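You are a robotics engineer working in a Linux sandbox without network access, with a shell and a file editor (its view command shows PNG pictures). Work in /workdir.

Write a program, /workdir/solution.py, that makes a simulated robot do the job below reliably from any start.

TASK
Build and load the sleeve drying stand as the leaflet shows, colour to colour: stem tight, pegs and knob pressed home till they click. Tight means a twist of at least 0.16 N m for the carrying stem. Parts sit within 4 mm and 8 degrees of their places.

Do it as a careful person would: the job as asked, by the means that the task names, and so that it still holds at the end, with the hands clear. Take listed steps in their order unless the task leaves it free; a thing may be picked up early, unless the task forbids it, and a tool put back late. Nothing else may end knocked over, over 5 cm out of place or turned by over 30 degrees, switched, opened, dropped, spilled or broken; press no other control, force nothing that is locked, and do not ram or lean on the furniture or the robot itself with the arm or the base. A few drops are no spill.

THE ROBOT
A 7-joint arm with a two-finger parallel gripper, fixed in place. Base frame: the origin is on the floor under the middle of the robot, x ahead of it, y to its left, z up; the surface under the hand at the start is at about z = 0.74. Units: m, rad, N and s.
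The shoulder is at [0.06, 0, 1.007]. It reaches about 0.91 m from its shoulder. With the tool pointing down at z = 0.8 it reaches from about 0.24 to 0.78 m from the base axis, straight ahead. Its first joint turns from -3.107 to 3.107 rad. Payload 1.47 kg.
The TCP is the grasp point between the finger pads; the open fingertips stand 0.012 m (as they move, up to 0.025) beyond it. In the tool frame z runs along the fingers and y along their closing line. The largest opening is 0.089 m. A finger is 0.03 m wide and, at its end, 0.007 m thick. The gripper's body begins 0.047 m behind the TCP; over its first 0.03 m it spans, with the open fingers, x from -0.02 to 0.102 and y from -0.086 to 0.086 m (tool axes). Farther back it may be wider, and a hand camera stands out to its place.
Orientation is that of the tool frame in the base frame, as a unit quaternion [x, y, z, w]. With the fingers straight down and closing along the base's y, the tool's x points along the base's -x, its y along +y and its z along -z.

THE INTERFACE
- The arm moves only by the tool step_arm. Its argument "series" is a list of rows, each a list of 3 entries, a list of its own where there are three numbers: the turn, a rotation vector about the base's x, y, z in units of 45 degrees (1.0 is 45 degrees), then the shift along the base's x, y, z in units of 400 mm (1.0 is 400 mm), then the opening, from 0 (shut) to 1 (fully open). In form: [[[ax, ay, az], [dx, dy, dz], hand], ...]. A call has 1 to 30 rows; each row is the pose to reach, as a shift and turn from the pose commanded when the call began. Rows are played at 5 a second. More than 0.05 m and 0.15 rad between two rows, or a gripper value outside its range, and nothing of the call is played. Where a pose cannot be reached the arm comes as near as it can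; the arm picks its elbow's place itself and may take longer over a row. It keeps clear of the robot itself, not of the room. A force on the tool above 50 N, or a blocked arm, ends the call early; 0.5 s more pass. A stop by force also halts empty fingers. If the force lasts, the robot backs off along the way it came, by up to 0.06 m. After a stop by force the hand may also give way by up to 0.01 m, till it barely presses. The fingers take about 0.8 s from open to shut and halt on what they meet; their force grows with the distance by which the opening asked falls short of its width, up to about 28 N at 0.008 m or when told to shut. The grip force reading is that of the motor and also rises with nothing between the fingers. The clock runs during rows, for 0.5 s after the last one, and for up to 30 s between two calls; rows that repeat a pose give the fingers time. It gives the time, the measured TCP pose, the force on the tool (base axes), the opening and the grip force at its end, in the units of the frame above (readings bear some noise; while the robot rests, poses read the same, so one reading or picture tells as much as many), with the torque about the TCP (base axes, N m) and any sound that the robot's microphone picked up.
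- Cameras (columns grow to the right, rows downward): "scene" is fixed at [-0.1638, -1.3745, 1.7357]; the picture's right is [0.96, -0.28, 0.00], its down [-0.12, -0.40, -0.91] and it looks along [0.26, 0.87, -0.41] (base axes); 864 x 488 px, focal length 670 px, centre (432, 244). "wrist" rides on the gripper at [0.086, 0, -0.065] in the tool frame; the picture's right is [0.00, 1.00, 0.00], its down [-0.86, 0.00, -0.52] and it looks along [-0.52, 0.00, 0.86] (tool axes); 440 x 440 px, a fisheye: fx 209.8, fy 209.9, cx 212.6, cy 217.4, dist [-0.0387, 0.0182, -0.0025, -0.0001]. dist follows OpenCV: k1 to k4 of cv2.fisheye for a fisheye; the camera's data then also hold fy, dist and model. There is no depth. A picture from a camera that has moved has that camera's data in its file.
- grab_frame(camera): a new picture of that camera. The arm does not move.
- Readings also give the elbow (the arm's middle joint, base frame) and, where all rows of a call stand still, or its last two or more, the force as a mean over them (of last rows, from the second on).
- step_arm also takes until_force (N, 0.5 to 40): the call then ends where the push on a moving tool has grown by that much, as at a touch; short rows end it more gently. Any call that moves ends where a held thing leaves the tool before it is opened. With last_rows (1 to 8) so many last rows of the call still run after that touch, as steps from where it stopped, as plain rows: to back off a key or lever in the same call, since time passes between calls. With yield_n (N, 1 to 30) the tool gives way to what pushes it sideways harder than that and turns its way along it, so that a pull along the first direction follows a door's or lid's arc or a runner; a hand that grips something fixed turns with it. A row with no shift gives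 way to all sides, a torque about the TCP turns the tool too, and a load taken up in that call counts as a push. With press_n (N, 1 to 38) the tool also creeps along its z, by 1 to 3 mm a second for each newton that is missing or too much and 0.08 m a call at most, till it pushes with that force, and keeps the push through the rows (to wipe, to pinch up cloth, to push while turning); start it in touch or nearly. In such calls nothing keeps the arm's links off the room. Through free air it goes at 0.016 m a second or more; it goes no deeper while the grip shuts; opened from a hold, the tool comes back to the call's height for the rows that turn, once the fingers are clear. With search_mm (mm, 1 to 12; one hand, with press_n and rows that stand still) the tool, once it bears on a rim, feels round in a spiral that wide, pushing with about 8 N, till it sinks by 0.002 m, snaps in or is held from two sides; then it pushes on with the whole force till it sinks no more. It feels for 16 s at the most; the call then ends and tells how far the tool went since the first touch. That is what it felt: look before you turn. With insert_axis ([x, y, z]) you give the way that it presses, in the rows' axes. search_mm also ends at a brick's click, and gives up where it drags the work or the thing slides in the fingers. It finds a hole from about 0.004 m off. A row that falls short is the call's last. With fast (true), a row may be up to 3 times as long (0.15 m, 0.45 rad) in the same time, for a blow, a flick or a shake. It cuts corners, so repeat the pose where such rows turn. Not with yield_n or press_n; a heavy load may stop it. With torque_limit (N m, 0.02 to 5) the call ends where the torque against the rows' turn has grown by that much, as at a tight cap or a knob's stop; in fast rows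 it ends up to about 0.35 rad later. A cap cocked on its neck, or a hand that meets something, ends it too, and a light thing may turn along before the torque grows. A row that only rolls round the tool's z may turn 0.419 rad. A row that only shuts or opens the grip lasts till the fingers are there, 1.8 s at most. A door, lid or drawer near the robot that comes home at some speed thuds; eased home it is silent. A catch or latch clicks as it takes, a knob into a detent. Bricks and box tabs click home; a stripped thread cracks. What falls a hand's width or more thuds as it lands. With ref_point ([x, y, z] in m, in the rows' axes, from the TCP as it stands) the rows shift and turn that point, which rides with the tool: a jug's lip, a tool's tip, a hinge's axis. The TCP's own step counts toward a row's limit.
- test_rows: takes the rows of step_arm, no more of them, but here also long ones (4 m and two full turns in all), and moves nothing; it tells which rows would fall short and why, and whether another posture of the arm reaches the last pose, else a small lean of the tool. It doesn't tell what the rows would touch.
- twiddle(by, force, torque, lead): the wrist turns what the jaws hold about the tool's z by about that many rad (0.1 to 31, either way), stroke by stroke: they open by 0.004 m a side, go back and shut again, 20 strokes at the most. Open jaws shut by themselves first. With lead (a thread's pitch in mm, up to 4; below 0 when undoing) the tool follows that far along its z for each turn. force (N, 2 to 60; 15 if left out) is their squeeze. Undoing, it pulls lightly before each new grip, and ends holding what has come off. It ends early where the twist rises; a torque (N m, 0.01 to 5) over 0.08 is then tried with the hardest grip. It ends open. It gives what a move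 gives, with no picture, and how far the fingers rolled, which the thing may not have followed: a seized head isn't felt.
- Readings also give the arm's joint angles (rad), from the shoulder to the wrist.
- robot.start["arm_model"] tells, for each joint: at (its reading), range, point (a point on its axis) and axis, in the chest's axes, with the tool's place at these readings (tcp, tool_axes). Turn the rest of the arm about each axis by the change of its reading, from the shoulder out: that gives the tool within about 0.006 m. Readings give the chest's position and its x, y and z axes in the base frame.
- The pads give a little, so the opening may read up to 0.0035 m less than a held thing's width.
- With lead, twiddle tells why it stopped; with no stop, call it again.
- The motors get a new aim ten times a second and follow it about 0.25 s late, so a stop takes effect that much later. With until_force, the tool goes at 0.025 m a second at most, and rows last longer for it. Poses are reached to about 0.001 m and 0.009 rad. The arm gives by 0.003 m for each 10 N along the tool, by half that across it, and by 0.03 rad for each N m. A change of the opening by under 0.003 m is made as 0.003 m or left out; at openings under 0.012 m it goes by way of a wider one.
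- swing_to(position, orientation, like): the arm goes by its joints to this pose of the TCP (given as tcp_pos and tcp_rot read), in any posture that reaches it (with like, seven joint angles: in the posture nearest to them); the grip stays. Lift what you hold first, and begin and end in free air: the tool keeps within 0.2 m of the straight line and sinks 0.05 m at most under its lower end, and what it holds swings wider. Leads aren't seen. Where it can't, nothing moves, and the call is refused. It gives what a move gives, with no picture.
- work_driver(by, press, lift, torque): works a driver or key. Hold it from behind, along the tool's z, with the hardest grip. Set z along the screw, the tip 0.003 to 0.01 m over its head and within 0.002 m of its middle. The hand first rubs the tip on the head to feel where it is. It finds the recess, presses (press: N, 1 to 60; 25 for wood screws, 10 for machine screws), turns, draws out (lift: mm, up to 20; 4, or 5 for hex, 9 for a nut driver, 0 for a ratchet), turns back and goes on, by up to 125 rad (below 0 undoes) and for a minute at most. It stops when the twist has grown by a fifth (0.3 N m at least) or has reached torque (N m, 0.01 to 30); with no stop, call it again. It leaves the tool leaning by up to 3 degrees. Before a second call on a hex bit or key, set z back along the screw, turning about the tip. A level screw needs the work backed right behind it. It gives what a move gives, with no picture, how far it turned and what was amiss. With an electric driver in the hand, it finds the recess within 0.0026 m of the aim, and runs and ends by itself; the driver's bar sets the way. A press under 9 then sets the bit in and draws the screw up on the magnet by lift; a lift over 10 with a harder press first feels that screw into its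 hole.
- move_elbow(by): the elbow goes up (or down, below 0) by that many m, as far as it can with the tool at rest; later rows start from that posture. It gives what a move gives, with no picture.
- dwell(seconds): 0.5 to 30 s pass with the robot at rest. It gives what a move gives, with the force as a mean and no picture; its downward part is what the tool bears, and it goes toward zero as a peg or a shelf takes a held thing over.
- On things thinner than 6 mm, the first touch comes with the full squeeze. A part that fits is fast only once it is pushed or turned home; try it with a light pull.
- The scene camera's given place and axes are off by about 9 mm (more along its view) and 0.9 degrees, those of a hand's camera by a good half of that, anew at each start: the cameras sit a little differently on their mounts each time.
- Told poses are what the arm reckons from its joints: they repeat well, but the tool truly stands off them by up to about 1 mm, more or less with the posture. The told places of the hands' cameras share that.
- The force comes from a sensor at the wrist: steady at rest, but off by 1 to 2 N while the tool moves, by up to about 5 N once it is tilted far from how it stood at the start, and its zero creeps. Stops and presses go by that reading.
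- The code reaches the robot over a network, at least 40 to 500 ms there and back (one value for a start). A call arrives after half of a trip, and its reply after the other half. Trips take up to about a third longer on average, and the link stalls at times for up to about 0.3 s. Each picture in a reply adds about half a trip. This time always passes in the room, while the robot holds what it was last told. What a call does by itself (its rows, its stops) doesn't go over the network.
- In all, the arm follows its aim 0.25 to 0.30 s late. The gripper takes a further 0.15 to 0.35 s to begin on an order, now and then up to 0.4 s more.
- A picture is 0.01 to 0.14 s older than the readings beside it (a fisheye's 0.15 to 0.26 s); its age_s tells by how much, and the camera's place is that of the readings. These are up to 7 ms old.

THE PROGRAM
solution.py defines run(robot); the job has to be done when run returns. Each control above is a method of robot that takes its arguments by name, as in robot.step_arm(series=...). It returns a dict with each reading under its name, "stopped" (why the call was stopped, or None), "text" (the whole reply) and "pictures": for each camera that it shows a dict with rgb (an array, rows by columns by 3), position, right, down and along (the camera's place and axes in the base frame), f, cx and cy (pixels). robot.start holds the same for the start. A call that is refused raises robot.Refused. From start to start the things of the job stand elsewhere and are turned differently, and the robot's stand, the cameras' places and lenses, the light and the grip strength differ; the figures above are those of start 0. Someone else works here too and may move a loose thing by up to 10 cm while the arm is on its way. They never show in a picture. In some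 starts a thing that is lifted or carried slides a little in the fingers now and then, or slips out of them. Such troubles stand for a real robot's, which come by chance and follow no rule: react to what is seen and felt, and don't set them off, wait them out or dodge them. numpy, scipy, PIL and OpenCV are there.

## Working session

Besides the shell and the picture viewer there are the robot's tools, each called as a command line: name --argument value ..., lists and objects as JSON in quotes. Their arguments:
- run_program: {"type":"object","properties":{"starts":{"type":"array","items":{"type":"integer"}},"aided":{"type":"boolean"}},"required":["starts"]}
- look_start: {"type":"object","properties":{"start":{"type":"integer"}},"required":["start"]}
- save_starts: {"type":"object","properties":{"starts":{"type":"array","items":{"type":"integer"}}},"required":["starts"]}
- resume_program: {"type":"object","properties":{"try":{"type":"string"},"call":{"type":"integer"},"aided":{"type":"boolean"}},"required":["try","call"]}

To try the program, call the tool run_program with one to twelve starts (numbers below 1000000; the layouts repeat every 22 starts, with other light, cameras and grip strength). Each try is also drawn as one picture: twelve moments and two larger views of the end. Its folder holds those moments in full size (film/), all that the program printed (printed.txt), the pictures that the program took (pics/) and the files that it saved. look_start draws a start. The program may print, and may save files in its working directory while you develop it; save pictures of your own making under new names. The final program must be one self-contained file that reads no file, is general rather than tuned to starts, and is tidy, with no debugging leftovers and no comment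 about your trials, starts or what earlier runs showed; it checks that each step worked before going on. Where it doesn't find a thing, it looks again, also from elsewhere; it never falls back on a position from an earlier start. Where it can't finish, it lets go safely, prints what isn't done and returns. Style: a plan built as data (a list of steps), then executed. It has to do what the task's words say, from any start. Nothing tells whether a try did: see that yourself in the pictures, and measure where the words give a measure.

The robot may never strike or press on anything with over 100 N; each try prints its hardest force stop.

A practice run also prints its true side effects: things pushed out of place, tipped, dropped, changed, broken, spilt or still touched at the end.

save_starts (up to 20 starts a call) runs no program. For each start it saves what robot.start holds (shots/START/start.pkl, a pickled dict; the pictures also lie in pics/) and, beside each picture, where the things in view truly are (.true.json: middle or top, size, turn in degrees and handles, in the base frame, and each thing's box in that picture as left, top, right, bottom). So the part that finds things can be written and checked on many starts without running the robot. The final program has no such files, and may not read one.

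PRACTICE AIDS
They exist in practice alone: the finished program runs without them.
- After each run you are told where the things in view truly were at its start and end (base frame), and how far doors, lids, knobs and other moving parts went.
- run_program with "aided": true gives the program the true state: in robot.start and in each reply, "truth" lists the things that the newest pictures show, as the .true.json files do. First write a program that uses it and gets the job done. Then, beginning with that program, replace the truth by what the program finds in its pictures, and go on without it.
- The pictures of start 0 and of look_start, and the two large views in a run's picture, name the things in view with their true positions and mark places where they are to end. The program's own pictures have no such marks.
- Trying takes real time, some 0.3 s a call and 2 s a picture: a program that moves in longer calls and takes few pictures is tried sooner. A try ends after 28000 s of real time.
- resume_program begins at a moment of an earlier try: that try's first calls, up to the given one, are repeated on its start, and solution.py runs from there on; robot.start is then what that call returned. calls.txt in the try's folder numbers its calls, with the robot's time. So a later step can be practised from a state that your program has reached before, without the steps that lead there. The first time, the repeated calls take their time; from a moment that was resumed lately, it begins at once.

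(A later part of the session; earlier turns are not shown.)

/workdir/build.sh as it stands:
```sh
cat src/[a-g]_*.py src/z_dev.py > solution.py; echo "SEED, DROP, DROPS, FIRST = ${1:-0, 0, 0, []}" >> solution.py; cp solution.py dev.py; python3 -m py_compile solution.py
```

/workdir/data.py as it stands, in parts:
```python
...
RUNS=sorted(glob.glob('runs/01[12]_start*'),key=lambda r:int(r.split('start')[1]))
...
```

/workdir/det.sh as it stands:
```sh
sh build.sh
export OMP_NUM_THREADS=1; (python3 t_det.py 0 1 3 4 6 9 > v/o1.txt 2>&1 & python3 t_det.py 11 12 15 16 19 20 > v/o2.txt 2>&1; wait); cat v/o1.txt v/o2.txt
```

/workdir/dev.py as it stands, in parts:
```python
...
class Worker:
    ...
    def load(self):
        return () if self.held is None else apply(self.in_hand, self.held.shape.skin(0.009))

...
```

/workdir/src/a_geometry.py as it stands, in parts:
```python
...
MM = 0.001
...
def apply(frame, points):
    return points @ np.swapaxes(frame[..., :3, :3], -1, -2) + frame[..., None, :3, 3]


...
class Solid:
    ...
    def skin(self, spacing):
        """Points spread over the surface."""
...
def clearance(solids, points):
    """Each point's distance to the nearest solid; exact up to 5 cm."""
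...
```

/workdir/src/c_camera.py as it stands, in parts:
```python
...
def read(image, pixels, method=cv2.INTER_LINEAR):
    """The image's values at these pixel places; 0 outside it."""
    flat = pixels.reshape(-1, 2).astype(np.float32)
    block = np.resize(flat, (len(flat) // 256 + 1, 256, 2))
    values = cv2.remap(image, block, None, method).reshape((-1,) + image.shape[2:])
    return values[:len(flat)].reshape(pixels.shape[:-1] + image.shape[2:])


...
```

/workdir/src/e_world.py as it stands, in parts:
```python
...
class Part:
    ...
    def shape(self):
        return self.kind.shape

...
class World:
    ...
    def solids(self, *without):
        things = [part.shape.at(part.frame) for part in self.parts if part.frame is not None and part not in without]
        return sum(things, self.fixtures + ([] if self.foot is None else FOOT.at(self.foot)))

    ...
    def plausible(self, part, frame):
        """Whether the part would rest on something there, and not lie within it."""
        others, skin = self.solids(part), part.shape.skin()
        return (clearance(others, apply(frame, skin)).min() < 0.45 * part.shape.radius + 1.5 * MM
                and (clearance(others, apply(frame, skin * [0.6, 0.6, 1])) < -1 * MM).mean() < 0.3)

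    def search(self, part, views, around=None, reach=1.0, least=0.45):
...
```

```bash
cd /workdir; tail -n +301 src/g_job.py; cat src/z_dev.py; cat t_det.py t_plan.py replay.py data.py mont.py show.py
```

```text
        part, world, goal = self.held, self.world, self.goal(step)
        for _ in range(4):
            cost, frame, gap = self.planner.placing(part, inv(self.in_hand), goal)
            if np.isinf(cost):
                raise Trouble(f"the {part.name} cannot be put on in this grip")
            self.travel(nudged(frame, goal.approach * Z) @ inv(self.in_hand))
            picture, expected = self.look().picture, self.held_frame
            seen = in_fingers(part, self.view_of(picture, hide_load=False), expected, height_known)
            self.in_hand, view = inv(self.arm.tool) @ seen, self.view_of(picture)
            slid = self.lower_end(part, seen) - self.lower_end(part, expected)
            note("  slid", slid @ view.tool[:3, :3] / MM, turn_between(expected, seen) @ view.tool[:3, :3] / DEG, truth_of(part, seen))  # DEV
            correction = world.seat_in_view(view, self.seat(step))
            if correction is None:
                world.find_foot(self.look_around(place_of(world.foot), 0.3))
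                goal = self.goal(step)
            elif norm(turn_between(expected, seen)) < 5 * DEG:
                frame = correction @ frame
                entry = self.lower_end(part, frame) + (part.kind.entry - part.kind.rest) * MM * Z
                if part.shape is PEG:
                    plate = world.plate_in_view([view], correction)
                    holes = apply(plate, np.c_[SOCKETS, [4] * 4] * MM)
                    hole = holes[norm(holes - entry, axis=1).argmin()]
                    note("  hole", (hole - entry) / MM, turn_between(world.foot, plate)[2] / DEG)  # DEV
                    entry += (hole - entry) * max(0, 1 - 0.5 * MM / norm(hole - entry))
                return frame, gap, entry
        raise Trouble(f"the {part.name} could not be lined up with its seat")

    def line_up(self, point):
        """Shifts the held part's lower end over the point, at its height."""
        for _ in range(3):
            miss = (point - self.lower_end(self.held, self.held_frame)) * [1, 1, 0]
            if norm(miss) > 0.3 * MM:
                self.unhindered(self.arm.move(nudged(self.arm.tool, miss), 0.002))

    def sink_to(self, level, stride=0.004):
        """Lowers the held part's lower end to that level; tells whether it got there without a touch."""
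        return not self.feel((level - self.lower_end(self.held, self.held_frame)[2]) * Z, 3.5, stride)

    def enter(self, entry, rest, level):
        """Lowers the held part through the entry towards the level over its rest, till it touches.

        A peg that enters the plate beside its socket turns the plate back on its way.
        """
        if not self.sink_to(entry[2] + 0.007):
            return
        self.line_up(entry)
        aside = norm((entry - rest)[:2]) > 0.6 * MM and self.held.shape is PEG
        free = self.sink_to(entry[2] - (0.003 if aside else 0.006), 0.0015)
        if aside and self.lower_end(self.held, self.held_frame)[2] < entry[2] - 1.5 * MM:
            stud = place_of(self.world.foot)
            for share in steps(0, 1, 0.01 / norm((entry - rest)[:2]))[1:]:
                ray = (entry + share * (rest - entry) - stud) * [1, 1, 0]
                self.line_up(stud + unit(ray) * norm((rest - stud)[:2]))
            free = True
        if free:
            self.sink_to(level)

    def put_on(self, step):
        """Lowers the held part onto its seat; after a miss it looks again, and then feels for the opening."""
        part, kind, arm = self.held, self.held.kind, self.arm
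        depth = (kind.entry - kind.rest) * MM
        enough = depth - 0.02 if kind.slide else min(depth / 2, 6.5 * MM)
        rim_turns = part.shape is PEG and not any(other.kind == "peg" for other in self.placed)
        arm.clicked = False
        for count, (offset, search) in enumerate(TRIES):
            frame, gap, entry = self.aim(step, height_known=count > 0)
            rest = self.lower_end(part, frame)

            def height():
                return (self.lower_end(part, self.held_frame) - rest)[2]

            offset = offset * MM * unit(np.cross(arm.tool[:3, 1], Z))
            level = rest[2] + (gap or -0.005)
            self.move(nudged(frame, entry - rest + offset + HOVER * Z) @ inv(self.in_hand), 0.8 * MM)
            self.enter(entry + offset, rest + offset, level)
            note("  put", kind.name, "h %.1f" % (height() / MM), "depth %.0f gap %.0f" % (depth / MM, gap / MM), (self.lower_end(part, self.held_frame) - rest)[:2] / MM, truth_of(part, self.held_frame))  # DEV
            if height() < enough:
                return
            inside = depth - 0.015 < height() < depth - 2.5 * MM and part.shape is PEG or height() < depth - 0.008
            if not inside:
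                self.in_hand = inv(arm.tool) @ nudged(self.held_frame, (depth - height()) * Z)
            for width in [2] * inside or [search, 2] * (search > 0 and not rim_turns):
                stopped = arm.stand(5, press_n=8, search_mm=width, insert_axis=[0, 0, -1])
                self.check_hold()
                note("  search", width, "h %.1f" % (height() / MM), (self.lower_end(part, self.held_frame) - rest)[:2] / MM, str(stopped)[:60])  # DEV
                if height() < enough or (stopped and part.shape in (STEM, KNOB) and "two sides" in stopped):
                    return
                if height() > depth - 2 * MM:
                    break
            self.move(nudged(arm.tool, (depth + HOVER - height()) * Z))
        raise Trouble(f"the {part.name} did not go onto its seat")

    # ---- fastening

    def push_down(self, force):
        """Pushes straight down; the aim slants inward, since the arm gives outward under the load."""
        start = self.arm.tool
        self.feel((0.37 * self.planner.inward(start) - Z) * (force / 1400 + 0.008), force, 0.002)
        note("  push", force, self.arm.clicked, (place_of(self.arm.tool) - place_of(start)) / MM)  # DEV

    def press(self, step, part):
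        """Presses a peg or the knob till it clicks: in the grip first, then harder with the shut fingertips."""
        arm = self.arm
        if self.held:
            if lean_of(arm.tool) < 20 * DEG and not arm.clicked:
                self.push_down(26)
            part.fast = arm.clicked
            self.let_go()
        for force in (36, 40):
            if not part.fast:
                top = apply(self.seat(step, part.kind.rest), 2 * part.shape.middle[None])[0]
                tool = self.planner.from_above(top, 0, part)
                self.travel(nudged(tool, 0.03 * Z))
                arm.set_opening(0)
                self.move(nudged(tool, 0.02 * Z), 1 * MM)
                arm.clicked = False
                if not self.feel(-0.025 * Z, 3) or place_of(arm.tool)[2] > place_of(tool)[2] + 4 * MM:
                    self.let_go()
                    raise Trouble(f"the {part.name} is not ready to be pressed")
                self.push_down(force)
                part.fast = arm.clicked
                self.let_go()
        if not part.fast:
            raise Trouble(f"the {part.name} did not click")

    def screw(self, step, part):
        """Screws the stem down till it is tight; if it seizes at once, it is cocked and is undone again."""
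        arm = self.arm
        if self.held and lean_of(arm.tool) > 2 * DEG:
            self.let_go()
        if not self.held:
            tool = self.planner.from_above(place_of(self.seat(step, part.kind.rest + 74)), 0.027, part)
            arm.set_opening(0.04)
            self.travel(nudged(tool, STAND_OFF * Z))
            self.move(nudged(tool, STAND_OFF * Z), 1 * MM)
            self.feel(place_of(tool) - place_of(arm.tool), 4)
        self.held, part.frame = None, self.seat(step)
        for _ in range(8):
            stopped = arm.call("twiddle", by=12, force=20, torque=STEM_TORQUE, lead=1.25)
            part.turned += arm.reading.get("fingers rolled", 0)
            note("  twiddle", part.turned, place_of(arm.tool) / MM, stopped)  # DEV
            if "torque asked" in str(stopped):
                part.fast = part.turned > 12
                if part.fast:
                    break
                arm.call("twiddle", by=-part.turned - 3, force=40, lead=-1.25)
                part.turned = 0
            elif part.turned > 60:
                break
        self.let_go()
        if not part.fast:
            raise Trouble("the stem did not get tight")

    # ---- checking

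    def seated(self, step, part, views):
        seat = self.seat(step)
        if part.shape is PLATE:
            part.frame = seat
            seat = self.world.plate_in_view(views)
        frame, sure = self.world.judge(part, views, seat, (1, 1, 1, 1, 1, 1), (4, 3, 2, 1.5))
        note("  seated?", part.name, "sure %.2f" % sure, (place_of(frame) - place_of(seat)) / MM, turn_between(self.seat(step), frame) / DEG, truth_of(part, frame))  # DEV
        part.frame = self.seat(step)
        return (sure > 0.45 and self.on_seat(step, part, frame, (3 + (not part.fast) * (part.kind.rest - part.kind.seat)) * MM)
                and (part.shape is not PLATE or norm(turn_between(part.frame, frame)) < 5 * DEG))

    def check(self, step, views):
        """Makes sure that the step's part sits in its place; if these views leave doubt, from more sides."""
        part = self.placed[step]
        if not (self.seated(step, part, views) or self.seated(step, part, self.look_around(part.middle, 0.22, 20))):
            del self.placed[step]
            part.mounted = part.fast = False
            part.lose()
            raise Trouble(f"the {part.name} is not on its seat")

    # ---- the steps

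    def part_for(self, step):
        free = [part for part in self.world.parts if part.kind.name == step.kind and not part.mounted
                and (part.colour == step.socket or part.colour not in MARK_COLOURS)]
        return min(free, key=lambda part: np.inf if part.frame is None else norm(part.middle - place_of(self.seat(step))))

    def clear_the_stand(self, wanted):
        """Takes stray parts off the foot."""
        for part in self.world.parts:
            if part is not wanted and not part.mounted and part.frame is not None:
                if (np.abs(apply(inv(self.world.foot), part.middle[None])[0, :2]) < (0.072, 0.1)).all():
                    self.move_aside(part)
                    self.find_the_lost()

    def attempt(self, step):
        if step not in self.placed:
            self.find_the_lost()
            part = self.part_for(step)
            self.clear_the_stand(part)
            self.locate(part)
            if part.shape is PLATE or not self.on_seat(step, part, part.frame, (3 + part.kind.rest - part.kind.seat) * MM):
                self.fetch(part, self.goal(step))
                self.put_on(step)
            self.placed[step], part.mounted = part, True
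        part = self.placed[step]
        try:
            if step.fastening:
                getattr(self, step.fastening)(step, part)
        finally:
            if self.held:
                self.let_go()
            self.check(step, [self.look()])

    def perform(self, step):
        """Attempts a step a few times; tells whether it is done."""
        for _ in range(3):
            try:
                if self.held:
                    self.set_down()
                self.attempt(step)
                note("done", step, self.arm.reading["time"])  # DEV
                return True
            except Trouble as trouble:
                print(f"{step}: {trouble}")
        return False

    def execute(self, plan):
        """Works through the stages; returns the steps that are not done."""
        for number, stage in enumerate(plan):
            left = [step for step in stage if step not in self.placed]
            for _ in range(3):
                left = [step for step in left if not self.perform(step)]
            if left:
                return left + sum(plan[number + 1:], [])
        return []

    def inspect(self):
        """Looks the stand over from all sides; tells whether all that shows is still in its place."""
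        views = self.look_around(place_of(self.world.foot) + 0.05 * Z, 0.28)
        try:
            for step in list(self.placed):
                if step.kind in ("knob", "sleeve"):
                    self.check(step, views)
        except Trouble as trouble:
            print(trouble)
            return False
        return True


def run(robot):
    job = Job(robot)
    left = sum(PLAN, [])
    try:
        job.learn_the_bench()
        for _ in range(2):
            left = job.execute(PLAN)
            if left or job.inspect():
                break
        if job.held:
            job.set_down()
    except Trouble as trouble:
        print(trouble)
    print("Not done: " + ", ".join(map(str, left)) if left else "The stand is built and loaded.")


TRUTH = []
def note(*a):
    print(*[np.round(x, 1 if np.abs(x).max() > 1.01 else 2).tolist() if isinstance(x, (np.ndarray, np.floating)) else x for x in a], flush=True)


def truth_of(part, frame=None):
    frame = part.frame if frame is None else frame
    m = apply(frame, part.shape.middle[None])[0]
    c = [t for t in TRUTH if part.kind.name in t['name'] and (part.colour not in MARK_COLOURS or part.colour in t['name'])]
    if not c: return ''
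    t = min(c, key=lambda t: norm(t['centre'] - m))
    return 'T%s t%d' % (((t['centre'] - m) / MM).round().astype(int).tolist(), t.get('tilt', -1))


_run = run
def run(robot):
    import pickle, traceback, os, re, time, resource
    strip = lambda o: dict(o, pictures={k: dict(v, rgb=cv2.imencode('.png', v['rgb'])[1]) for k, v in (o.get('pictures') or {}).items() if k == 'wrist'})
    out = open('log.pkl', 'wb'); count = [0]
    def keep(*row): pickle.dump(row, out); out.flush(); count[0] += row[0] != 'start'
    keep('start', {}, strip(robot.start))
    rng = np.random.default_rng(int(robot.start['pictures']['wrist']['rgb'].sum()) + SEED) if robot.start.get('pictures') else None
    jobs = []; init = Job.__init__
    def spy_init(s, r): init(s, r); jobs.append(s)
    Job.__init__ = spy_init
    first = rng.choice(FIRST) if FIRST else 0
    state = dict(held=None, left=None, drops=0, kinds=set())
    class Spy:
        start = robot.start; Refused = robot.Refused
        def __getattr__(s, name):
            def f(**kw):
                J = jobs[0]; drop = False
                if J.held is not state['held']:
                    state.update(held=J.held, left=None)
                    if J.held and len(J.placed) >= first and rng.random() < DROP and state['drops'] < DROPS: state['left'] = rng.integers(1, 6)
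                try: o = getattr(robot, name)(**kw)
                except robot.Refused as e:
                    keep(name, kw, str(e)); raise
                if state['left'] is not None and name in ('step_arm', 'swing_to') and not o['stopped'] and not J.held.mounted:
                    state['left'] -= 1
                    if state['left'] == 0:
                        state['left'] = None; state['drops'] += 1; w = min(1, (o['grip_width'] + 0.012) / 0.0889)
                        v = rng.normal(size=3) * [1, 1, 0] * (0.011 if o['tcp_pos'][2] > 0.96 else 0.0007) / 0.4; v = v.clip(-0.07, 0.07)
                        robot.step_arm(series=[[[0, 0, 0], (v * k).tolist(), w] for k in (1, 2, 3, 4)])
                        o = dict(robot.step_arm(series=[[[0, 0, 0], [0, 0, 0.0], w]] * 3), stopped='the held thing left the tool')
                        print('   [INJECTED drop of %s at %s]' % (J.held.name, o['tcp_pos']))
                keep(name, kw, strip(o))
                if o.get('truth'): TRUTH[:] = o['truth']
                if o.get('heard') and 'snap' not in str(o['heard']): print('   [call %d heard %s]' % (count[0], o['heard']))
                return o
            return f
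    global note
    plain = note
    note = lambda *a: plain('%4d' % count[0], *a)
    import sys, io
    real = sys.stdout; sys.stdout = open('notes.txt', 'w', buffering=1)
    try: _run(Spy())
    except Exception: traceback.print_exc(file=sys.stdout)
    finally:
        u = resource.getrusage(0); print('cpu %.0f s, %.0f MB' % (u.ru_utime, u.ru_maxrss / 1e3))
        sys.stdout.close(); sys.stdout = real; print(''.join(open('notes.txt').readlines()[-2:-1])[:150])
import dev as M,time,sys
from dev import *
from data import *
np.set_printoptions(suppress=True,linewidth=200,precision=3)
sel=sys.argv[1:]; M.DEBUG='-v' in sel; sel=[s for s in sel if s!='-v']
for r in RUNS:
    if sel and r.split('start')[1] not in sel: continue
    V,T,B,st=calibrated(r,M); t=time.time(); W=World(); V=V[1:]
    W.learn_fixtures(V,B); W.find_foot(V); W.read_marks(V)
    f=np.array(one(T,'stem')[0]['centre'])+[-.085,.34,0]; f[2]=0.749
    print(r[9:],'foot',((place_of(W.foot)-f)*1000).round(1),'leaf y %.0f'%((W.fixtures[2].frame[1,3]-f[1])*1000),end=' ')
    out=[]
    for p in W.parts:
        ok=W.search(p,V)
        if not ok: out.append(p.name+' MISSING'); continue
        c=[x for x in T if p.kind.name in x['name'] and (p.colour not in MARK_COLOURS or p.colour in x['name'])]
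        c=min(c,key=lambda x:norm(x['centre']-p.middle)); e=(p.middle-c['centre'])*1000; tilt=np.degrees(np.arccos(abs(axis_of(p.frame)[2]) if p.kind.either_end else axis_of(p.frame)[2]))
        bad=abs(e).max()>1.6 or abs(tilt-c['tilt'])>2.5 
        out.append('%s%.0f'%(p.name[0]+p.kind.name[0],p.sure*100)+(' !%s %.0f/%d'%(e.round(1),tilt,c['tilt']) if bad else ''))
    print('    ',' '.join(out),'%.0fs'%(time.time()-t))
    pickle.dump(W,open('v/world_%s.pkl'%r.split('start')[1],'wb'))
import dev as M,time,sys,pickle
from dev import *
from data import *
for r in RUNS:
    s=r.split('start')[1]
    if sys.argv[1:] and s not in sys.argv[1:]: continue
    st=pickle.load(open(r+'/log.pkl','rb'))[0][2]
    class R: start=st; Refused=Exception
    J=Job(R); W=J.world=J.planner.world=pickle.load(open('v/world_%s.pkl'%s,'rb')); W.note_holders(); out=[]; t0=time.time()
    M.note=lambda *a:None
    for step in sum(PLAN,[]):
        p=J.part_for(step); t=time.time(); g=J.goal(step)
        for m in (6,3.5):
            c,grip=J.planner.picking(p,g,m*MM)
            if grip is not None and np.isfinite(c): break
        if not np.isfinite(c): out.append(p.name+' NONE')
        else:
            c2,f,gap=J.planner.placing(p,grip,g); txt=''
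            fr=p.frame; p.frame=None
            try:
                class A: tool=fr@grip; joints=J.arm.kinematics.solve((fr@grip)[None])[0][0]; width=p.kind.width*MM; kinematics=J.arm.kinematics
                up,j,down=Planner(A,W).route(nudged(f,g.approach*Z)@grip,apply(inv(grip),p.shape.skin(0.009)))
                if len(up)>1 or len(down)>2: txt='*'
            except Trouble as e: txt=str(e)
            out.append('%s%s %.1f'%(p.name[0],p.kind.name[0],c)+(' L%.0f/%.0f'%(lean_of(fr@grip)/DEG,lean_of(f@grip)/DEG) if c>1 else '')+(' m' if m<6 else '')+(' g%.0f'%(gap/MM) if gap else '')+txt+(' %.0fs'%(time.time()-t) if time.time()-t>4 else ''))
        p.frame=J.seat(step); p.mounted=True
    print(s,', '.join(out),'%.0fs'%(time.time()-t0),flush=True)
import pickle,importlib.util,sys,os
class Stop(BaseException): pass
def module(path):
    spec=importlib.util.spec_from_file_location('M',path); M=importlib.util.module_from_spec(spec); sys.modules['M']=M; spec.loader.exec_module(M); return M
def replay(run,upto,M=None,quiet=True):
    """returns module, job (state just before call upto+1), log"""
    L=pickle.load(open(run+'/log.pkl','rb')); M=M or module(run+'/solution.py'); jobs=[]
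    class R:
        start=L[0][2]; n=0
        class Refused(Exception): pass
        def __getattr__(s,name):
            def f(**kw):
                if s.n>=upto: raise Stop
                s.n+=1; assert L[s.n][0]==name,(s.n,name,L[s.n][0])
                if isinstance(L[s.n][2],str): raise s.Refused(L[s.n][2])
                return L[s.n][2]
            return f
    init=M.Job.__init__
    def spy(s,r): init(s,r); jobs.append(s)
    M.Job.__init__=spy
    if quiet: M.note=lambda *a:None
    try: M._run(R())
    except Stop: pass
    M.Job.__init__=init
    return M,jobs[0],L
import pickle,glob,re,numpy as np
def load(run,M):
    L=pickle.load(open(run+'/log.pkl','rb')); lens=M.Lens(); T={}
    views=[M.View(p,lens,M.pose(r['tcp_pos'],M.Rotation.from_quat(r['tcp_rot']).as_rotvec()),r['grip_width']) for n,p,r,t in L]
    for n,p,r,t in L:
        for th in t or []: T[(th['name'],tuple(np.round(th['centre'],2)) if 'peg' in th['name'] else 0)]=th
    return views,lens,list(T.values()),L[0][2]
RUNS=sorted(glob.glob('runs/01[12]_start*'),key=lambda r:int(r.split('start')[1]))
def one(T,name): return [t for t in T if name in t['name']]
def calibrated(run,M):
    V,lens,T,st=load(run,M); lens.errors,lens.balance,B=pickle.load(open('cal.pkl','rb'))[run]
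    for v in V: v.adjust()
    return V,T,B,st
import pickle,cv2,numpy as np,sys
def mont(ims,cols=4,out='v/a.png'):
    ims=list(ims)
    while len(ims)%cols: ims.append(0*ims[0])
    cv2.imwrite(out,np.vstack([np.hstack(ims[i:i+cols]) for i in range(0,len(ims),cols)]))
import cv2,numpy as np
from mont import mont
def crop(M,v,shape,frame,colour=None,half=55,scale=3,others=()):
    c=v.project(M.apply(frame,(shape.middle if shape.drums else 0*M.Z)[None]))[0]
    A=np.float32([[scale,0,(half-c[0])*scale],[0,scale,(half-c[1])*scale]]); n=2*half*scale
    im=cv2.warpAffine(v.picture['rgb'][...,::-1],A,(n,n),flags=cv2.INTER_CUBIC).copy()
    local,pix,nor,found=M.edge_hits(v,shape,frame,others,1.5); at=v.project(M.apply(frame,local)); good=found&(abs(((at-pix)*nor).sum(1))<0.8)
    for p,g in zip(at@A[:,:2].T+A[:,2],good): cv2.circle(im,tuple(np.int32(np.round(p))),1,(0,255,0) if g else (0,0,255),-1)
    if colour is None: return [im]
    return [im,cv2.cvtColor(np.uint8(cv2.warpAffine(v.likeness(colour),A,(n,n))*255),cv2.COLOR_GRAY2BGR)]
```

```bash
cd /workdir; time sh det.sh
```

```text
start0 foot [ 0.2 -0.1  0.4] leaf y -170      pp81 ys82 gs93 ps90 bs83 yc99 gc99 pc96 bc91 ![ 1.  -0.3 -0.4] 16/19 kk79 pp74 pp74 pp76 pp77 ss79 16s
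start1 foot [0.2 0.5 0. ] leaf y -170      pp76 ys86 gs86 ps94 bs87 yc90 gc88 ![ 0.2  0.4 -0.9] 12/16 pc93 bc95 kk71 pp79 pp72 pp74 pp79 ss76 17s
start3 foot [ 0.1 -0.2 -0.2] leaf y -170      pp80 ys93 gs76 ![ 1.5  0.  -2.4] 55/51 ps95 bs88 yc98 gc92 pc95 bc95 kk75 pp77 pp77 pp80 pp83 ss73 18s
start4 foot [ 0.2 -0.2  0.1] leaf y -170      pp71 ys81 gs85 ps65 ![-1.7  1.6  7.6] 80/90 bs78 yc88 gc81 ![-1.1 -0.  -1.9] 29/26 pc85 bc90 kk77 pp72 pp74 pp69 pp71 ss73 17s
start6 foot [-0.1  0.5  0.6] leaf y -170      pp84 ys87 gs89 ps90 bs90 yc100 gc97 pc95 bc97 kk73 pp78 pp83 pp81 pp78 ss72 18s
start9 foot [-0.3  0.1  0.4] leaf y -170      pp77 ys82 gs89 ps83 bs78 yc95 gc90 pc88 bc84 kk78 pp74 pp78 pp76 pp80 ss74 18s
start11 foot [-0.3 -0.1  0.2] leaf y -172      pp71 ys68 ![-1.3 -1.3  1.9] 84/90 gs81 ps88 bs86 yc90 gc83 ![ 0.7 -0.3  0.3] 23/26 pink collar MISSING blue collar MISSING kk75 pp77 pp75 pp79 pp71 ss72 18s
start12 foot [-0.5 -0.3  0.4] leaf y -170      pp81 ys80 gs91 ps85 bs91 yc93 gc95 pc98 bc98 kk78 pp75 pp73 pp80 pp79 ss78 17s
start15 foot [-0.  -0.1  0.3] leaf y -170      pp75 ys85 gs91 ps90 bs80 yc99 green collar MISSING pc90 bc94 kk74 pp79 pp79 pp77 pp82 ss76 18s
start16 foot [-0.2  0.6  0.8] leaf y -169      pp79 ys74 gs84 ps91 bs75 yc97 gc86 pc92 bc99 kk72 pp68 pp72 pp74 pp76 ss77 17s
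start19 foot [ 0.3 -0.1  0.4] leaf y -170      pp80 ys70 gs88 ps83 bs80 ![1.6 0.  0.8] 56/54 yc95 gc98 pc96 bc96 kk72 pp79 pp78 pp77 pp80 ss71 17s
start20 foot [-0.2  0.5  0.1] leaf y -170      pp79 ys81 gs94 ps92 bs82 yc99 gc96 pc98 bc90 kk69 pp75 pp78 pp78 pp81 ss80 17s
real	1m49.615s
user	3m33.916s
sys	0m2.436s
```

```bash
cd /workdir; export OMP_NUM_THREADS=1; (python3 t_det.py -v 11 2>&1 | grep -A0 "cand.*collar" | head -50) & (python3 t_det.py -v 15 2>&1 | grep "cand green collar" | head -20); wait; python3 - <<'E'
import dev as M
from data import *
for r in RUNS:
    if r.endswith('start11') or r.endswith('start15'):
        V,l,T,st=load(r,M)
        for t in T:
            if 'collar' in t['name'] or 'sleeve' in t['name']: print(r,t['name'],t['centre'],t['tilt'])
E
```

```text
   cand green collar [0.492 0.436 0.753] [-0.01 -0.   -1.  ] 0.98 False
   cand green collar [0.492 0.436 0.753] [0. 0. 1.] 1.01 False
   cand green collar [0.796 0.44  0.801] [0.19 0.05 0.98] 0.67 False
   cand green collar [0.797 0.44  0.746] [0. 0. 1.] 0.27 True
   cand green collar [0.879 0.005 0.796] [0.16 0.2  0.97] 0.40 False
   cand green collar [0.879 0.005 0.746] [0. 0. 1.] 0.03 False
   cand green collar [0.797 0.44  0.796] [-0.05 -0.    1.  ] 0.73 False
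   cand green collar [0.797 0.44  0.746] [0. 0. 1.] 0.27 True
   cand green collar [0.492 0.436 0.753] [ 0. -0.  1.] 0.98 False
   cand green collar [0.492 0.436 0.753] [0. 0. 1.] 1.01 False
   cand green collar [0.795 0.439 0.795] [ 0.75  0.23 -0.62] 0.62 False
   cand green collar [0.796 0.44  0.746] [0. 0. 1.] 0.27 True
   cand green collar [0.795 0.44  0.795] [-0.79 -0.2   0.57] 0.63 False
   cand green collar [0.797 0.44  0.746] [0. 0. 1.] 0.27 True
   cand green collar [0.876 0.006 0.803] [-0.05 -0.9   0.43] 0.60 False
   cand green collar [0.876 0.006 0.746] [0. 0. 1.] 0.03 False
   cand green collar [0.8   0.441 0.791] [ 0.78  0.2  -0.59] 0.59 False
   cand green collar [0.797 0.441 0.745] [0. 0. 1.] 0.26 True
   cand green collar [0.492 0.436 0.753] [0.01 0.   1.  ] 0.98 False
   cand green collar [0.492 0.436 0.753] [0. 0. 1.] 1.01 False
   cand yellow collar [0.479 0.375 0.754] [-0.01 -0.02 -1.  ] 0.86 True
--
   cand yellow collar [0.479 0.375 0.754] [0. 0. 1.] 0.90 True
--
   cand green collar [0.397 0.6   0.752] [ 0.4  -0.02 -0.92] 0.83 True
--
   cand green collar [0.395 0.601 0.745] [0. 0. 1.] 0.60 True
--
   cand pink collar [0.438 0.235 0.753] [0.02 0.01 1.  ] 0.87 False
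--
   cand pink collar [0.438 0.235 0.753] [0. 0. 1.] 0.91 False
--
   cand pink collar [0.849 0.089 0.759] [ 0.85 -0.01  0.53] 0.32 False
--
   cand pink collar [0.851 0.089 0.746] [0. 0. 1.] 0.09 False
--
   cand pink collar [0.851 0.296 0.78 ] [-0.62  0.61  0.49] 0.26 False
--
   cand pink collar [0.851 0.296 0.746] [0. 0. 1.] 0.03 False
--
   cand pink collar [ 0.607 -0.091  0.802] [-0.6   0.54  0.58] 0.38 False
--
   cand pink collar [ 0.609 -0.093  0.755] [0. 0. 1.] 0.16 False
--
   cand pink collar [0.438 0.235 0.753] [-0.02 -0.01 -1.  ] 0.87 False
--
   cand pink collar [0.438 0.235 0.753] [0. 0. 1.] 0.90 False
--
   cand pink collar [ 0.605 -0.094  0.806] [-0.58 -0.6  -0.55] 0.15 False
--
   cand pink collar [ 0.605 -0.093  0.754] [0. 0. 1.] 0.14 False
--
   cand pink collar [0.847 0.082 0.771] [ 0.19  0.34 -0.92] 0.36 False
--
   cand pink collar [0.855 0.076 0.746] [0. 0. 1.] 0.08 False
--
   cand pink collar [ 0.6   -0.122  0.801] [ 0.67 -0.52 -0.53] 0.27 False
--
   cand pink collar [ 0.602 -0.123  0.754] [0. 0. 1.] 0.12 False
--
   cand pink collar [0.85  0.286 0.79 ] [-0.18 -0.62  0.76] 0.53 False
--
   cand pink collar [0.85  0.286 0.746] [0. 0. 1.] 0.03 False
--
   cand pink collar [ 0.607 -0.107  0.843] [-0.1  -0.98  0.18] 0.54 False
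--
   cand pink collar [ 0.607 -0.107  0.755] [0. 0. 1.] 0.19 False
--
   cand pink collar [ 0.602 -0.129  0.779] [ 0.86  0.51 -0.03] 0.12 True
--
runs/011_start11 pink drip collar [0.438, 0.235, 0.754] 0
runs/011_start11 pink washed sleeve [0.608, -0.108, 0.799] 0
runs/011_start11 blue drip collar [0.496, 0.532, 0.754] 0
runs/011_start11 blue washed sleeve [0.404, 0.083, 0.799] 0
runs/011_start11 yellow drip collar [0.479, 0.375, 0.754] 0
runs/011_start11 yellow washed sleeve [0.732, -0.26, 0.759] 90
runs/011_start11 green drip collar [0.396, 0.6, 0.752] 26
runs/011_start11 green washed sleeve [0.735, 0.212, 0.799] 0
runs/012_start15 pink drip collar [0.614, 0.333, 0.754] 0
runs/012_start15 pink washed sleeve [0.697, -0.038, 0.799] 0
runs/012_start15 blue drip collar [0.384, 0.445, 0.75] 15
runs/012_start15 blue washed sleeve [0.615, -0.027, 0.8] 5
runs/012_start15 yellow drip collar [0.406, 0.241, 0.754] 0
runs/012_start15 yellow washed sleeve [0.539, -0.172, 0.799] 0
runs/012_start15 green drip collar [0.492, 0.436, 0.754] 0
runs/012_start15 green washed sleeve [0.469, -0.015, 0.799] 0
```

```bash
cd /workdir; python3 - <<'E'
import re
p='src/e_world.py'; s=open(p).read()
s=s.replace("""        others, skin = self.solids(part), part.shape.skin()
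        return (clearance(others, apply(frame, skin)).min() < 0.45 * part.shape.radius + 1.5 * MM
                and (clearance(others, apply(frame, skin * [0.6, 0.6, 1])) < -1 * MM).mean() < 0.3)""",
"""        others, skin = self.solids(part), part.shape.skin()
        core = 0.6 * skin + 0.4 * part.shape.middle
        return (clearance(others, apply(frame, skin)).min() < 0.45 * part.shape.radius + 1.5 * MM
                and (clearance(others, apply(frame, core)) < -1 * MM).mean() < 0.3)""")
open(p,'w').write(s)
p='t_plan.py'; s=open(p).read()
open(p,'w').write(s)
E
sh det.sh; export OMP_NUM_THREADS=1; (python3 t_plan.py 0 1 3 4 6 9 > v/o1.txt 2>&1 & python3 t_plan.py 11 12 15 16 19 20 > v/o2.txt 2>&1; wait); cat v/o1.txt v/o2.txt
```

```text
start0 foot [ 0.2 -0.1  0.4] leaf y -170      pp81 ys82 gs93 ps90 bs83 yc99 gc99 pc96 bc91 ![ 1.  -0.3 -0.4] 16/19 kk79 pp74 pp74 pp76 pp77 ss79 16s
start1 foot [0.2 0.5 0. ] leaf y -170      pp76 ys86 gs86 ps94 bs87 yc90 gc88 ![ 0.2  0.4 -0.9] 12/16 pc93 bc95 kk71 pp79 pp72 pp74 pp79 ss76 17s
start3 foot [ 0.1 -0.2 -0.2] leaf y -170      pp80 ys93 gs76 ![ 1.5  0.  -2.4] 55/51 ps95 bs88 yc98 gc92 pc95 bc95 kk75 pp77 pp77 pp80 pp83 ss73 18s
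start4 foot [ 0.2 -0.2  0.1] leaf y -170      pp71 ys81 gs85 ps65 ![-1.7  1.6  7.6] 80/90 bs78 yc88 gc81 ![-1.1 -0.  -1.9] 29/26 pc85 bc90 kk77 pp72 pp74 pp69 pp71 ss73 17s
start6 foot [-0.1  0.5  0.6] leaf y -170      pp84 ys87 gs89 ps90 bs90 yc100 gc97 pc95 bc97 kk73 pp78 pp83 pp81 pp78 ss72 17s
start9 foot [-0.3  0.1  0.4] leaf y -170      pp77 ys82 gs89 ps83 bs78 yc95 gc90 pc91 bc84 kk78 pp74 pp78 pp76 pp80 ss74 18s
start11 foot [-0.3 -0.1  0.2] leaf y -172      pp71 ys68 ![-1.3 -1.3  1.9] 84/90 gs81 ps88 bs86 yc90 gc83 ![ 0.7 -0.3  0.3] 23/26 pc91 bc87 kk75 pp77 pp75 pp79 pp71 ss72 17s
start12 foot [-0.5 -0.3  0.4] leaf y -170      pp81 ys80 gs91 ps85 bs91 yc93 gc95 pc98 bc98 kk78 pp75 pp73 pp80 pp79 ss78 17s
start15 foot [-0.  -0.1  0.3] leaf y -170      pp75 ys85 gs91 ps90 bs80 yc99 gc101 pc90 bc94 kk74 pp79 pp79 pp77 pp82 ss76 17s
start16 foot [-0.2  0.6  0.8] leaf y -169      pp79 ys74 gs84 ps91 bs75 yc97 gc86 pc92 bc99 kk72 pp68 pp72 pp74 pp76 ss77 17s
start19 foot [ 0.3 -0.1  0.4] leaf y -170      pp80 ys70 gs88 ps83 bs80 ![1.6 0.  0.8] 56/54 yc95 gc98 pc96 bc96 kk72 pp79 pp78 pp77 pp80 ss71 18s
start20 foot [-0.2  0.5  0.1] leaf y -170      pp79 ys81 gs94 ps92 bs82 yc99 gc96 pc98 bc90 kk69 pp75 pp78 pp78 pp81 ss80 18s
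0 pp 0.6*, ss 0.2, kk 0.2, pp 0.1, pp 0.2, pp 0.1, pp 0.2*, yc 3.2 L0/0 g50, gc 3.2 L0/0 g50, pc 3.3 L0/0 g50, bc 2.5 L8/15 g40, ys 0.2, gs 0.2, ps 0.2, bs 4.6 L25/60 14s
1 pp 0.5, ss 0.1, kk 0.1, pp 0.1, pp 0.2, pp 0.1, pp 0.2, yc 6.3 L0/0 m g50, gc 2.7 L11/15 g40, pc 3.1 L0/0 g50, bc 3.0 L0/0 g50, ys 0.1, gs 0.9, ps 0.1, bs 0.1 13s
3 pp 0.4, ss 0.1, kk 0.1, pp 0.2, pp 0.1, pp 0.2, pp 0.1, yc 3.0 L0/0 g50, gc 1.8 L11/15 g40 4s, pc 3.0 L0/0 g50, bc 3.2 L0/0 g50, ys 0.1, gs 3.6 L17/45 g23, ps 0.1, bs 0.2 15s
4 pp 1.3 L15/15, ss 0.2, kk 0.1, pp 0.1, pp 0.2, pp 0.1, pp 0.9, yc 3.3 L0/0 g50, gc 2.3 L14/15 g40, pc 3.4 L0/0 g50, bc 3.1 L0/0 g50, ys 0.2, gs 0.1, ps 3.4 L35/45, bs 0.2 14s
6 pp 1.4 L15/15, ss 0.2, kk 0.3, pp 0.2, pp 0.2, pp 0.3, pp 0.9*, yc 3.2 L0/0 g50, gc 3.5 L0/0 g50*, pc 3.3 L0/0 g50, bc 3.2 L0/0 g50, ys 0.2, gs 0.2, ps 4.0 L45/45, bs 0.2 15s
9 pp 0.4, ss 0.2, kk 0.9, pp 0.1, pp 0.2, pp 0.1, pp 0.2, yc 3.2 L0/0 g50, gc 2.2 L10/15 g40, pc 3.3 L0/0 g50, bc 3.1 L0/0 g50, ys 0.2, gs 0.2, ps 0.2, bs 3.3 L19/45 g12 14s
11 pp 1.4 L14/15, ss 0.2, kk 0.2, pp 0.2, pp 0.2, pp 0.4*, pp 0.9*, yc 3.3 L0/0 g50, gc 1.9 L12/15 g40 5s, pc 3.2 L0/0 g50, bc 3.3 L0/0 g50, ys 3.7 L40/45, gs 0.4*, ps 0.2, bs 0.2 18s
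12 pp 1.3 L15/15, ss 0.1, kk 0.1, pp 0.1, pp 0.2, pp 0.1, pp 0.2, yc 5.1 L0/0 g50, gc 2.2 L8/15 g40, pc 3.2 L0/0 g50, bc 3.0 L0/0 g50, ys 0.1, gs 0.1, ps 0.2, bs 0.1 12s
15 pp 3.2 L30/30, ss 0.1, kk 0.3, pp 0.1, pp 0.2, pp 0.1, pp 0.8*, yc 2.0 L15/15 g40, gc 3.1 L0/0 g50, pc 3.2 L0/0 g50, bc 2.7 L7/15 g40, ys 0.1, gs 0.1, ps 0.1, bs 0.2 15s
16 pp 0.4, ss 0.1, kk 0.1, pp 0.1, pp 0.2, pp 0.1, pp 0.2, yc 3.2 L0/0 g50, green collar NONE, pc 4.9 L0/0 g50, bc 3.0 L0/0 g50, ys 0.2, gs 0.1, ps 0.8, bs 4.3 L30/60 12s
19 pp 3.3 L30/30, ss 0.2, kk 0.1, pp 0.1, pp 0.2, pp 0.1, pp 0.9, yc 3.2 L0/0 g50, gc 3.1 L0/0 g50, pc 3.2 L0/0 g50, bc 3.0 L0/0 g50, ys 0.2, gs 0.1, ps 0.1, bs 5.2 L35/60 12s
20 pp 1.3 L15/15, ss 0.2, kk 1.3 L15/15, pp 0.1, pp 0.2, pp 0.1, pp 0.2*, yc 3.2 L0/0 g50, gc 2.2 L8/15 g40*, pc 3.2 L0/0 g50, bc 2.0 L8/15 g40, ys 0.2, gs 0.2, ps 0.2, bs 5.0 L15/75 g12 16s
```

run_program --starts '[13,16,19,8]' --aided true

```text
start 13: the program ran to its end; ended at 140 s after 85 calls; force stops 0; side effects: stand stem is still touched; picture: runs/017_start13/film.png
truly, at the start (base frame, m): drain plate middle [0.555, 0.34, 0.759], turned -90.0 degrees; pink drip collar middle [0.329, 0.063, 0.754], turned -2.0 degrees; pink washed sleeve middle [0.339, -0.17, 0.799], turned 121.0 degrees; blue drip collar middle [0.293, 0.353, 0.751], turned 90.0 degrees; blue washed sleeve middle [0.523, -0.136, 0.8], turned 92.0 degrees; yellow drip collar middle [0.609, 0.214, 0.754], turned 87.0 degrees; yellow washed sleeve middle [0.434, -0.258, 0.799], turned -109.0 degrees; green drip collar middle [0.426, 0.467, 0.754], turned 64.0 degrees; green washed sleeve middle [0.638, 0.068, 0.799], turned -75.0 degrees; carrying stem middle [0.585, -0.27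, 0.807], turned -90.0 degrees; red knob middle [0.366, -0.033, 0.764], turned 12.0 degrees; drying peg middle [0.445, 0.415, 0.806], turned -90.0 degrees; drying peg middle [0.445, 0.357, 0.806], turned -90.0 degrees; drying peg middle [0.445, 0.299, 0.806], turned -90.0 degrees; drying peg middle [0.445, 0.241, 0.806], turned -90.0 degrees; green touch-up pot middle [0.697, 0.34, 0.775], turned -90.0 degrees
truly, at the end (base frame, m): drain plate middle [0.5, 0.07, 0.781], turned -90.0 degrees; pink drip collar middle [0.329, 0.063, 0.754], turned -2.0 degrees; pink washed sleeve middle [0.339, -0.17, 0.799], turned 121.0 degrees; blue drip collar middle [0.293, 0.353, 0.751], turned 90.0 degrees; blue washed sleeve middle [0.523, -0.136, 0.8], turned 92.0 degrees; yellow drip collar middle [0.609, 0.214, 0.754], turned 87.0 degrees; yellow washed sleeve middle [0.434, -0.258, 0.799], turned -109.0 degrees; green drip collar middle [0.426, 0.467, 0.754], turned 64.0 degrees; green washed sleeve middle [0.638, 0.068, 0.799], turned -75.0 degrees; carrying stem middle [0.501, 0.07, 0.857], turned -75.0 degrees; red knob middle [0.366, -0.033, 0.764], turned 12.0 degrees; drying peg middle [0.445, 0.415, 0.806], turned -90.0 degrees; drying peg middle [0.445, 0.357, 0.806], turned -90.0 degrees; drying peg middle [0.445, 0.299, 0.806], turned -90.0 degrees; drying peg middle [0.445, 0.241, 0.806], turned -90.0 degrees; drying stand foot middle [0.5, 0.07, 0.776], turned -90.0 degrees
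TypeError: can't multiply sequence by non-int of type 'numpy.bool'

start 16: the program ran to its end; ended at 301 s after 117 calls; force stops 0; side effects: stand knob is still touched; picture: runs/017_start16/film.png
truly, at the start (base frame, m): drain plate middle [0.478, 0.456, 0.759], turned -89.0 degrees; pink drip collar middle [0.559, 0.288, 0.754], turned -85.0 degrees; pink washed sleeve middle [0.276, -0.054, 0.799], turned 168.0 degrees; blue drip collar middle [0.323, 0.601, 0.754], turned -87.0 degrees; blue washed sleeve middle [0.275, 0.001, 0.768], turned -66.0 degrees; yellow drip collar middle [0.324, 0.094, 0.754], turned -65.0 degrees; yellow washed sleeve middle [0.587, -0.204, 0.79], turned 47.0 degrees; green drip collar middle [0.512, 0.602, 0.754], turned -16.0 degrees; green washed sleeve middle [0.408, 0.024, 0.799], turned 149.0 degrees; carrying stem middle [0.535, -0.12, 0.807], turned -90.0 degrees; red knob middle [0.297, 0.36, 0.764], turned 158.0 degrees; drying peg middle [0.395, 0.565, 0.806], turned -90.0 degrees; drying peg middle [0.395, 0.507, 0.806], turned -90.0 degrees; drying peg middle [0.395, 0.449, 0.806], turned -90.0 degrees; drying peg middle [0.395, 0.391, 0.806], turned -90.0 degrees; drying stand foot middle [0.45, 0.22, 0.776], turned -90.0 degrees
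truly, at the end (base frame, m): drain plate middle [0.45, 0.22, 0.781], turned -90.0 degrees; pink drip collar middle [0.559, 0.288, 0.754], turned -85.0 degrees; pink washed sleeve middle [0.276, -0.054, 0.799], turned 168.0 degrees; blue drip collar middle [0.323, 0.601, 0.754], turned -87.0 degrees; blue washed sleeve middle [0.275, 0.0, 0.768], turned -66.0 degrees; yellow drip collar middle [0.324, 0.094, 0.754], turned -65.0 degrees; yellow washed sleeve middle [0.587, -0.204, 0.79], turned 47.0 degrees; green drip collar middle [0.512, 0.602, 0.754], turned -16.0 degrees; green washed sleeve middle [0.408, 0.024, 0.799], turned 149.0 degrees; carrying stem middle [0.45, 0.22, 0.846], turned -70.0 degrees; red knob middle [0.451, 0.22, 0.914], turned 114.0 degrees; drying peg middle [0.395, 0.565, 0.806], turned -90.0 degrees; drying peg middle [0.395, 0.507, 0.806], turned -90.0 degrees; drying peg middle [0.395, 0.449, 0.806], turned -90.0 degrees; drying peg middle [0.395, 0.391, 0.806], turned -90.0 degrees; drying stand foot middle [0.45, 0.22, 0.776], turned -90.0 degrees
TypeError: can't multiply sequence by non-int of type 'numpy.bool'

start 19: the program ran to its end; ended at 116 s after 58 calls; force stops 0; side effects: stand grid is still touched; picture: runs/017_start19/film.png
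truly, at the start (base frame, m): drain plate middle [0.612, 0.586, 0.759], turned 176.0 degrees; pink drip collar middle [0.41, 0.327, 0.754], turned 132.0 degrees; pink washed sleeve middle [0.491, -0.101, 0.799], turned 1.0 degrees; blue drip collar middle [0.435, 0.523, 0.754], turned 11.0 degrees; blue washed sleeve middle [0.744, 0.26, 0.783], turned -28.0 degrees; yellow drip collar middle [0.576, 0.383, 0.754], turned -78.0 degrees; yellow washed sleeve middle [0.531, -0.159, 0.799], turned -17.0 degrees; green drip collar middle [0.372, 0.545, 0.754], turned -179.0 degrees; green washed sleeve middle [0.648, 0.054, 0.799], turned -93.0 degrees; carrying stem middle [0.635, -0.12, 0.807], turned -90.0 degrees; red knob middle [0.38, 0.092, 0.764], turned -98.0 degrees; drying peg middle [0.495, 0.565, 0.806], turned -90.0 degrees; drying peg middle [0.495, 0.507, 0.806], turned -90.0 degrees; drying peg middle [0.495, 0.449, 0.806], turned -90.0 degrees; drying peg middle [0.495, 0.391, 0.806], turned -90.0 degrees; drying stand foot middle [0.55, 0.22, 0.776], turned -90.0 degrees
truly, at the end (base frame, m): drain plate middle [0.551, 0.22, 0.812], turned 91.0 degrees; pink drip collar middle [0.41, 0.327, 0.754], turned 132.0 degrees; pink washed sleeve middle [0.491, -0.101, 0.799], turned 1.0 degrees; blue drip collar middle [0.435, 0.523, 0.754], turned 11.0 degrees; blue washed sleeve middle [0.744, 0.26, 0.783], turned -28.0 degrees; yellow drip collar middle [0.576, 0.383, 0.754], turned -78.0 degrees; yellow washed sleeve middle [0.531, -0.159, 0.799], turned -17.0 degrees; green drip collar middle [0.372, 0.545, 0.754], turned -179.0 degrees; green washed sleeve middle [0.648, 0.054, 0.799], turned -93.0 degrees; carrying stem middle [0.635, -0.12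, 0.807], turned -90.0 degrees; red knob middle [0.38, 0.092, 0.764], turned -98.0 degrees; drying peg middle [0.495, 0.565, 0.806], turned -90.0 degrees; drying peg middle [0.495, 0.507, 0.806], turned -90.0 degrees; drying peg middle [0.495, 0.449, 0.806], turned -90.0 degrees; drying peg middle [0.495, 0.391, 0.806], turned -90.0 degrees; drying stand foot middle [0.55, 0.22, 0.776], turned -90.0 degrees
TypeError: can't multiply sequence by non-int of type 'numpy.bool'

start 8: the program ran to its end; ended at 792 s after 462 calls; force stops 0; side effects: none; picture: runs/017_start8/film.png
truly, at the start (base frame, m): drain plate middle [0.611, 0.371, 0.759], turned -119.0 degrees; pink drip collar middle [0.358, 0.217, 0.754], turned -137.0 degrees; pink washed sleeve middle [0.546, -0.234, 0.799], turned -173.0 degrees; blue drip collar middle [0.448, 0.388, 0.754], turned -110.0 degrees; blue washed sleeve middle [0.488, -0.031, 0.799], turned 157.0 degrees; yellow drip collar middle [0.423, -0.008, 0.754], turned 74.0 degrees; yellow washed sleeve middle [0.393, -0.143, 0.799], turned 31.0 degrees; green drip collar middle [0.366, 0.525, 0.752], turned -138.0 degrees; green washed sleeve middle [0.676, -0.013, 0.799], turned -72.0 degrees; carrying stem middle [0.635, -0.22, 0.807], turned -90.0 degrees; red knob middle [0.382, 0.096, 0.764], turned 51.0 degrees; drying peg middle [0.495, 0.465, 0.806], turned -90.0 degrees; drying peg middle [0.495, 0.407, 0.806], turned -90.0 degrees; drying peg middle [0.495, 0.349, 0.806], turned -90.0 degrees; drying peg middle [0.495, 0.291, 0.806], turned -90.0 degrees; drying stand work board middle [0.52, 0.12, 0.754], turned -90.0 degrees
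truly, at the end (base frame, m): drain plate middle [0.55, 0.12, 0.781], turned -90.0 degrees; pink drip collar middle [0.514, 0.179, 0.781], turned -167.0 degrees; pink washed sleeve middle [0.516, 0.178, 0.836], turned -109.0 degrees; blue drip collar middle [0.514, 0.062, 0.781], turned 165.0 degrees; blue washed sleeve middle [0.515, 0.063, 0.836], turned -98.0 degrees; yellow washed sleeve middle [0.586, 0.177, 0.836], turned 30.0 degrees; green drip collar middle [0.586, 0.062, 0.781], turned -154.0 degrees; green washed sleeve middle [0.585, 0.063, 0.836], turned -102.0 degrees; carrying stem middle [0.55, 0.12, 0.846], turned -85.0 degrees; red knob middle [0.55, 0.12, 0.907], turned 6.0 degrees; drying peg middle [0.514, 0.062, 0.815], turned -165.0 degrees; drying stand foot middle [0.55, 0.12, 0.776], turned -90.0 degrees; drying stand work board middle [0.52, 0.12, 0.754], turned -90.0 degrees; drying stand leaflet middle [0.855, 0.061, 0.873], turned -85.0 degrees; green touch-up pot middle [0.747, 0.39, 0.775], turned -90.0 degrees
The stand is built and loaded.
```

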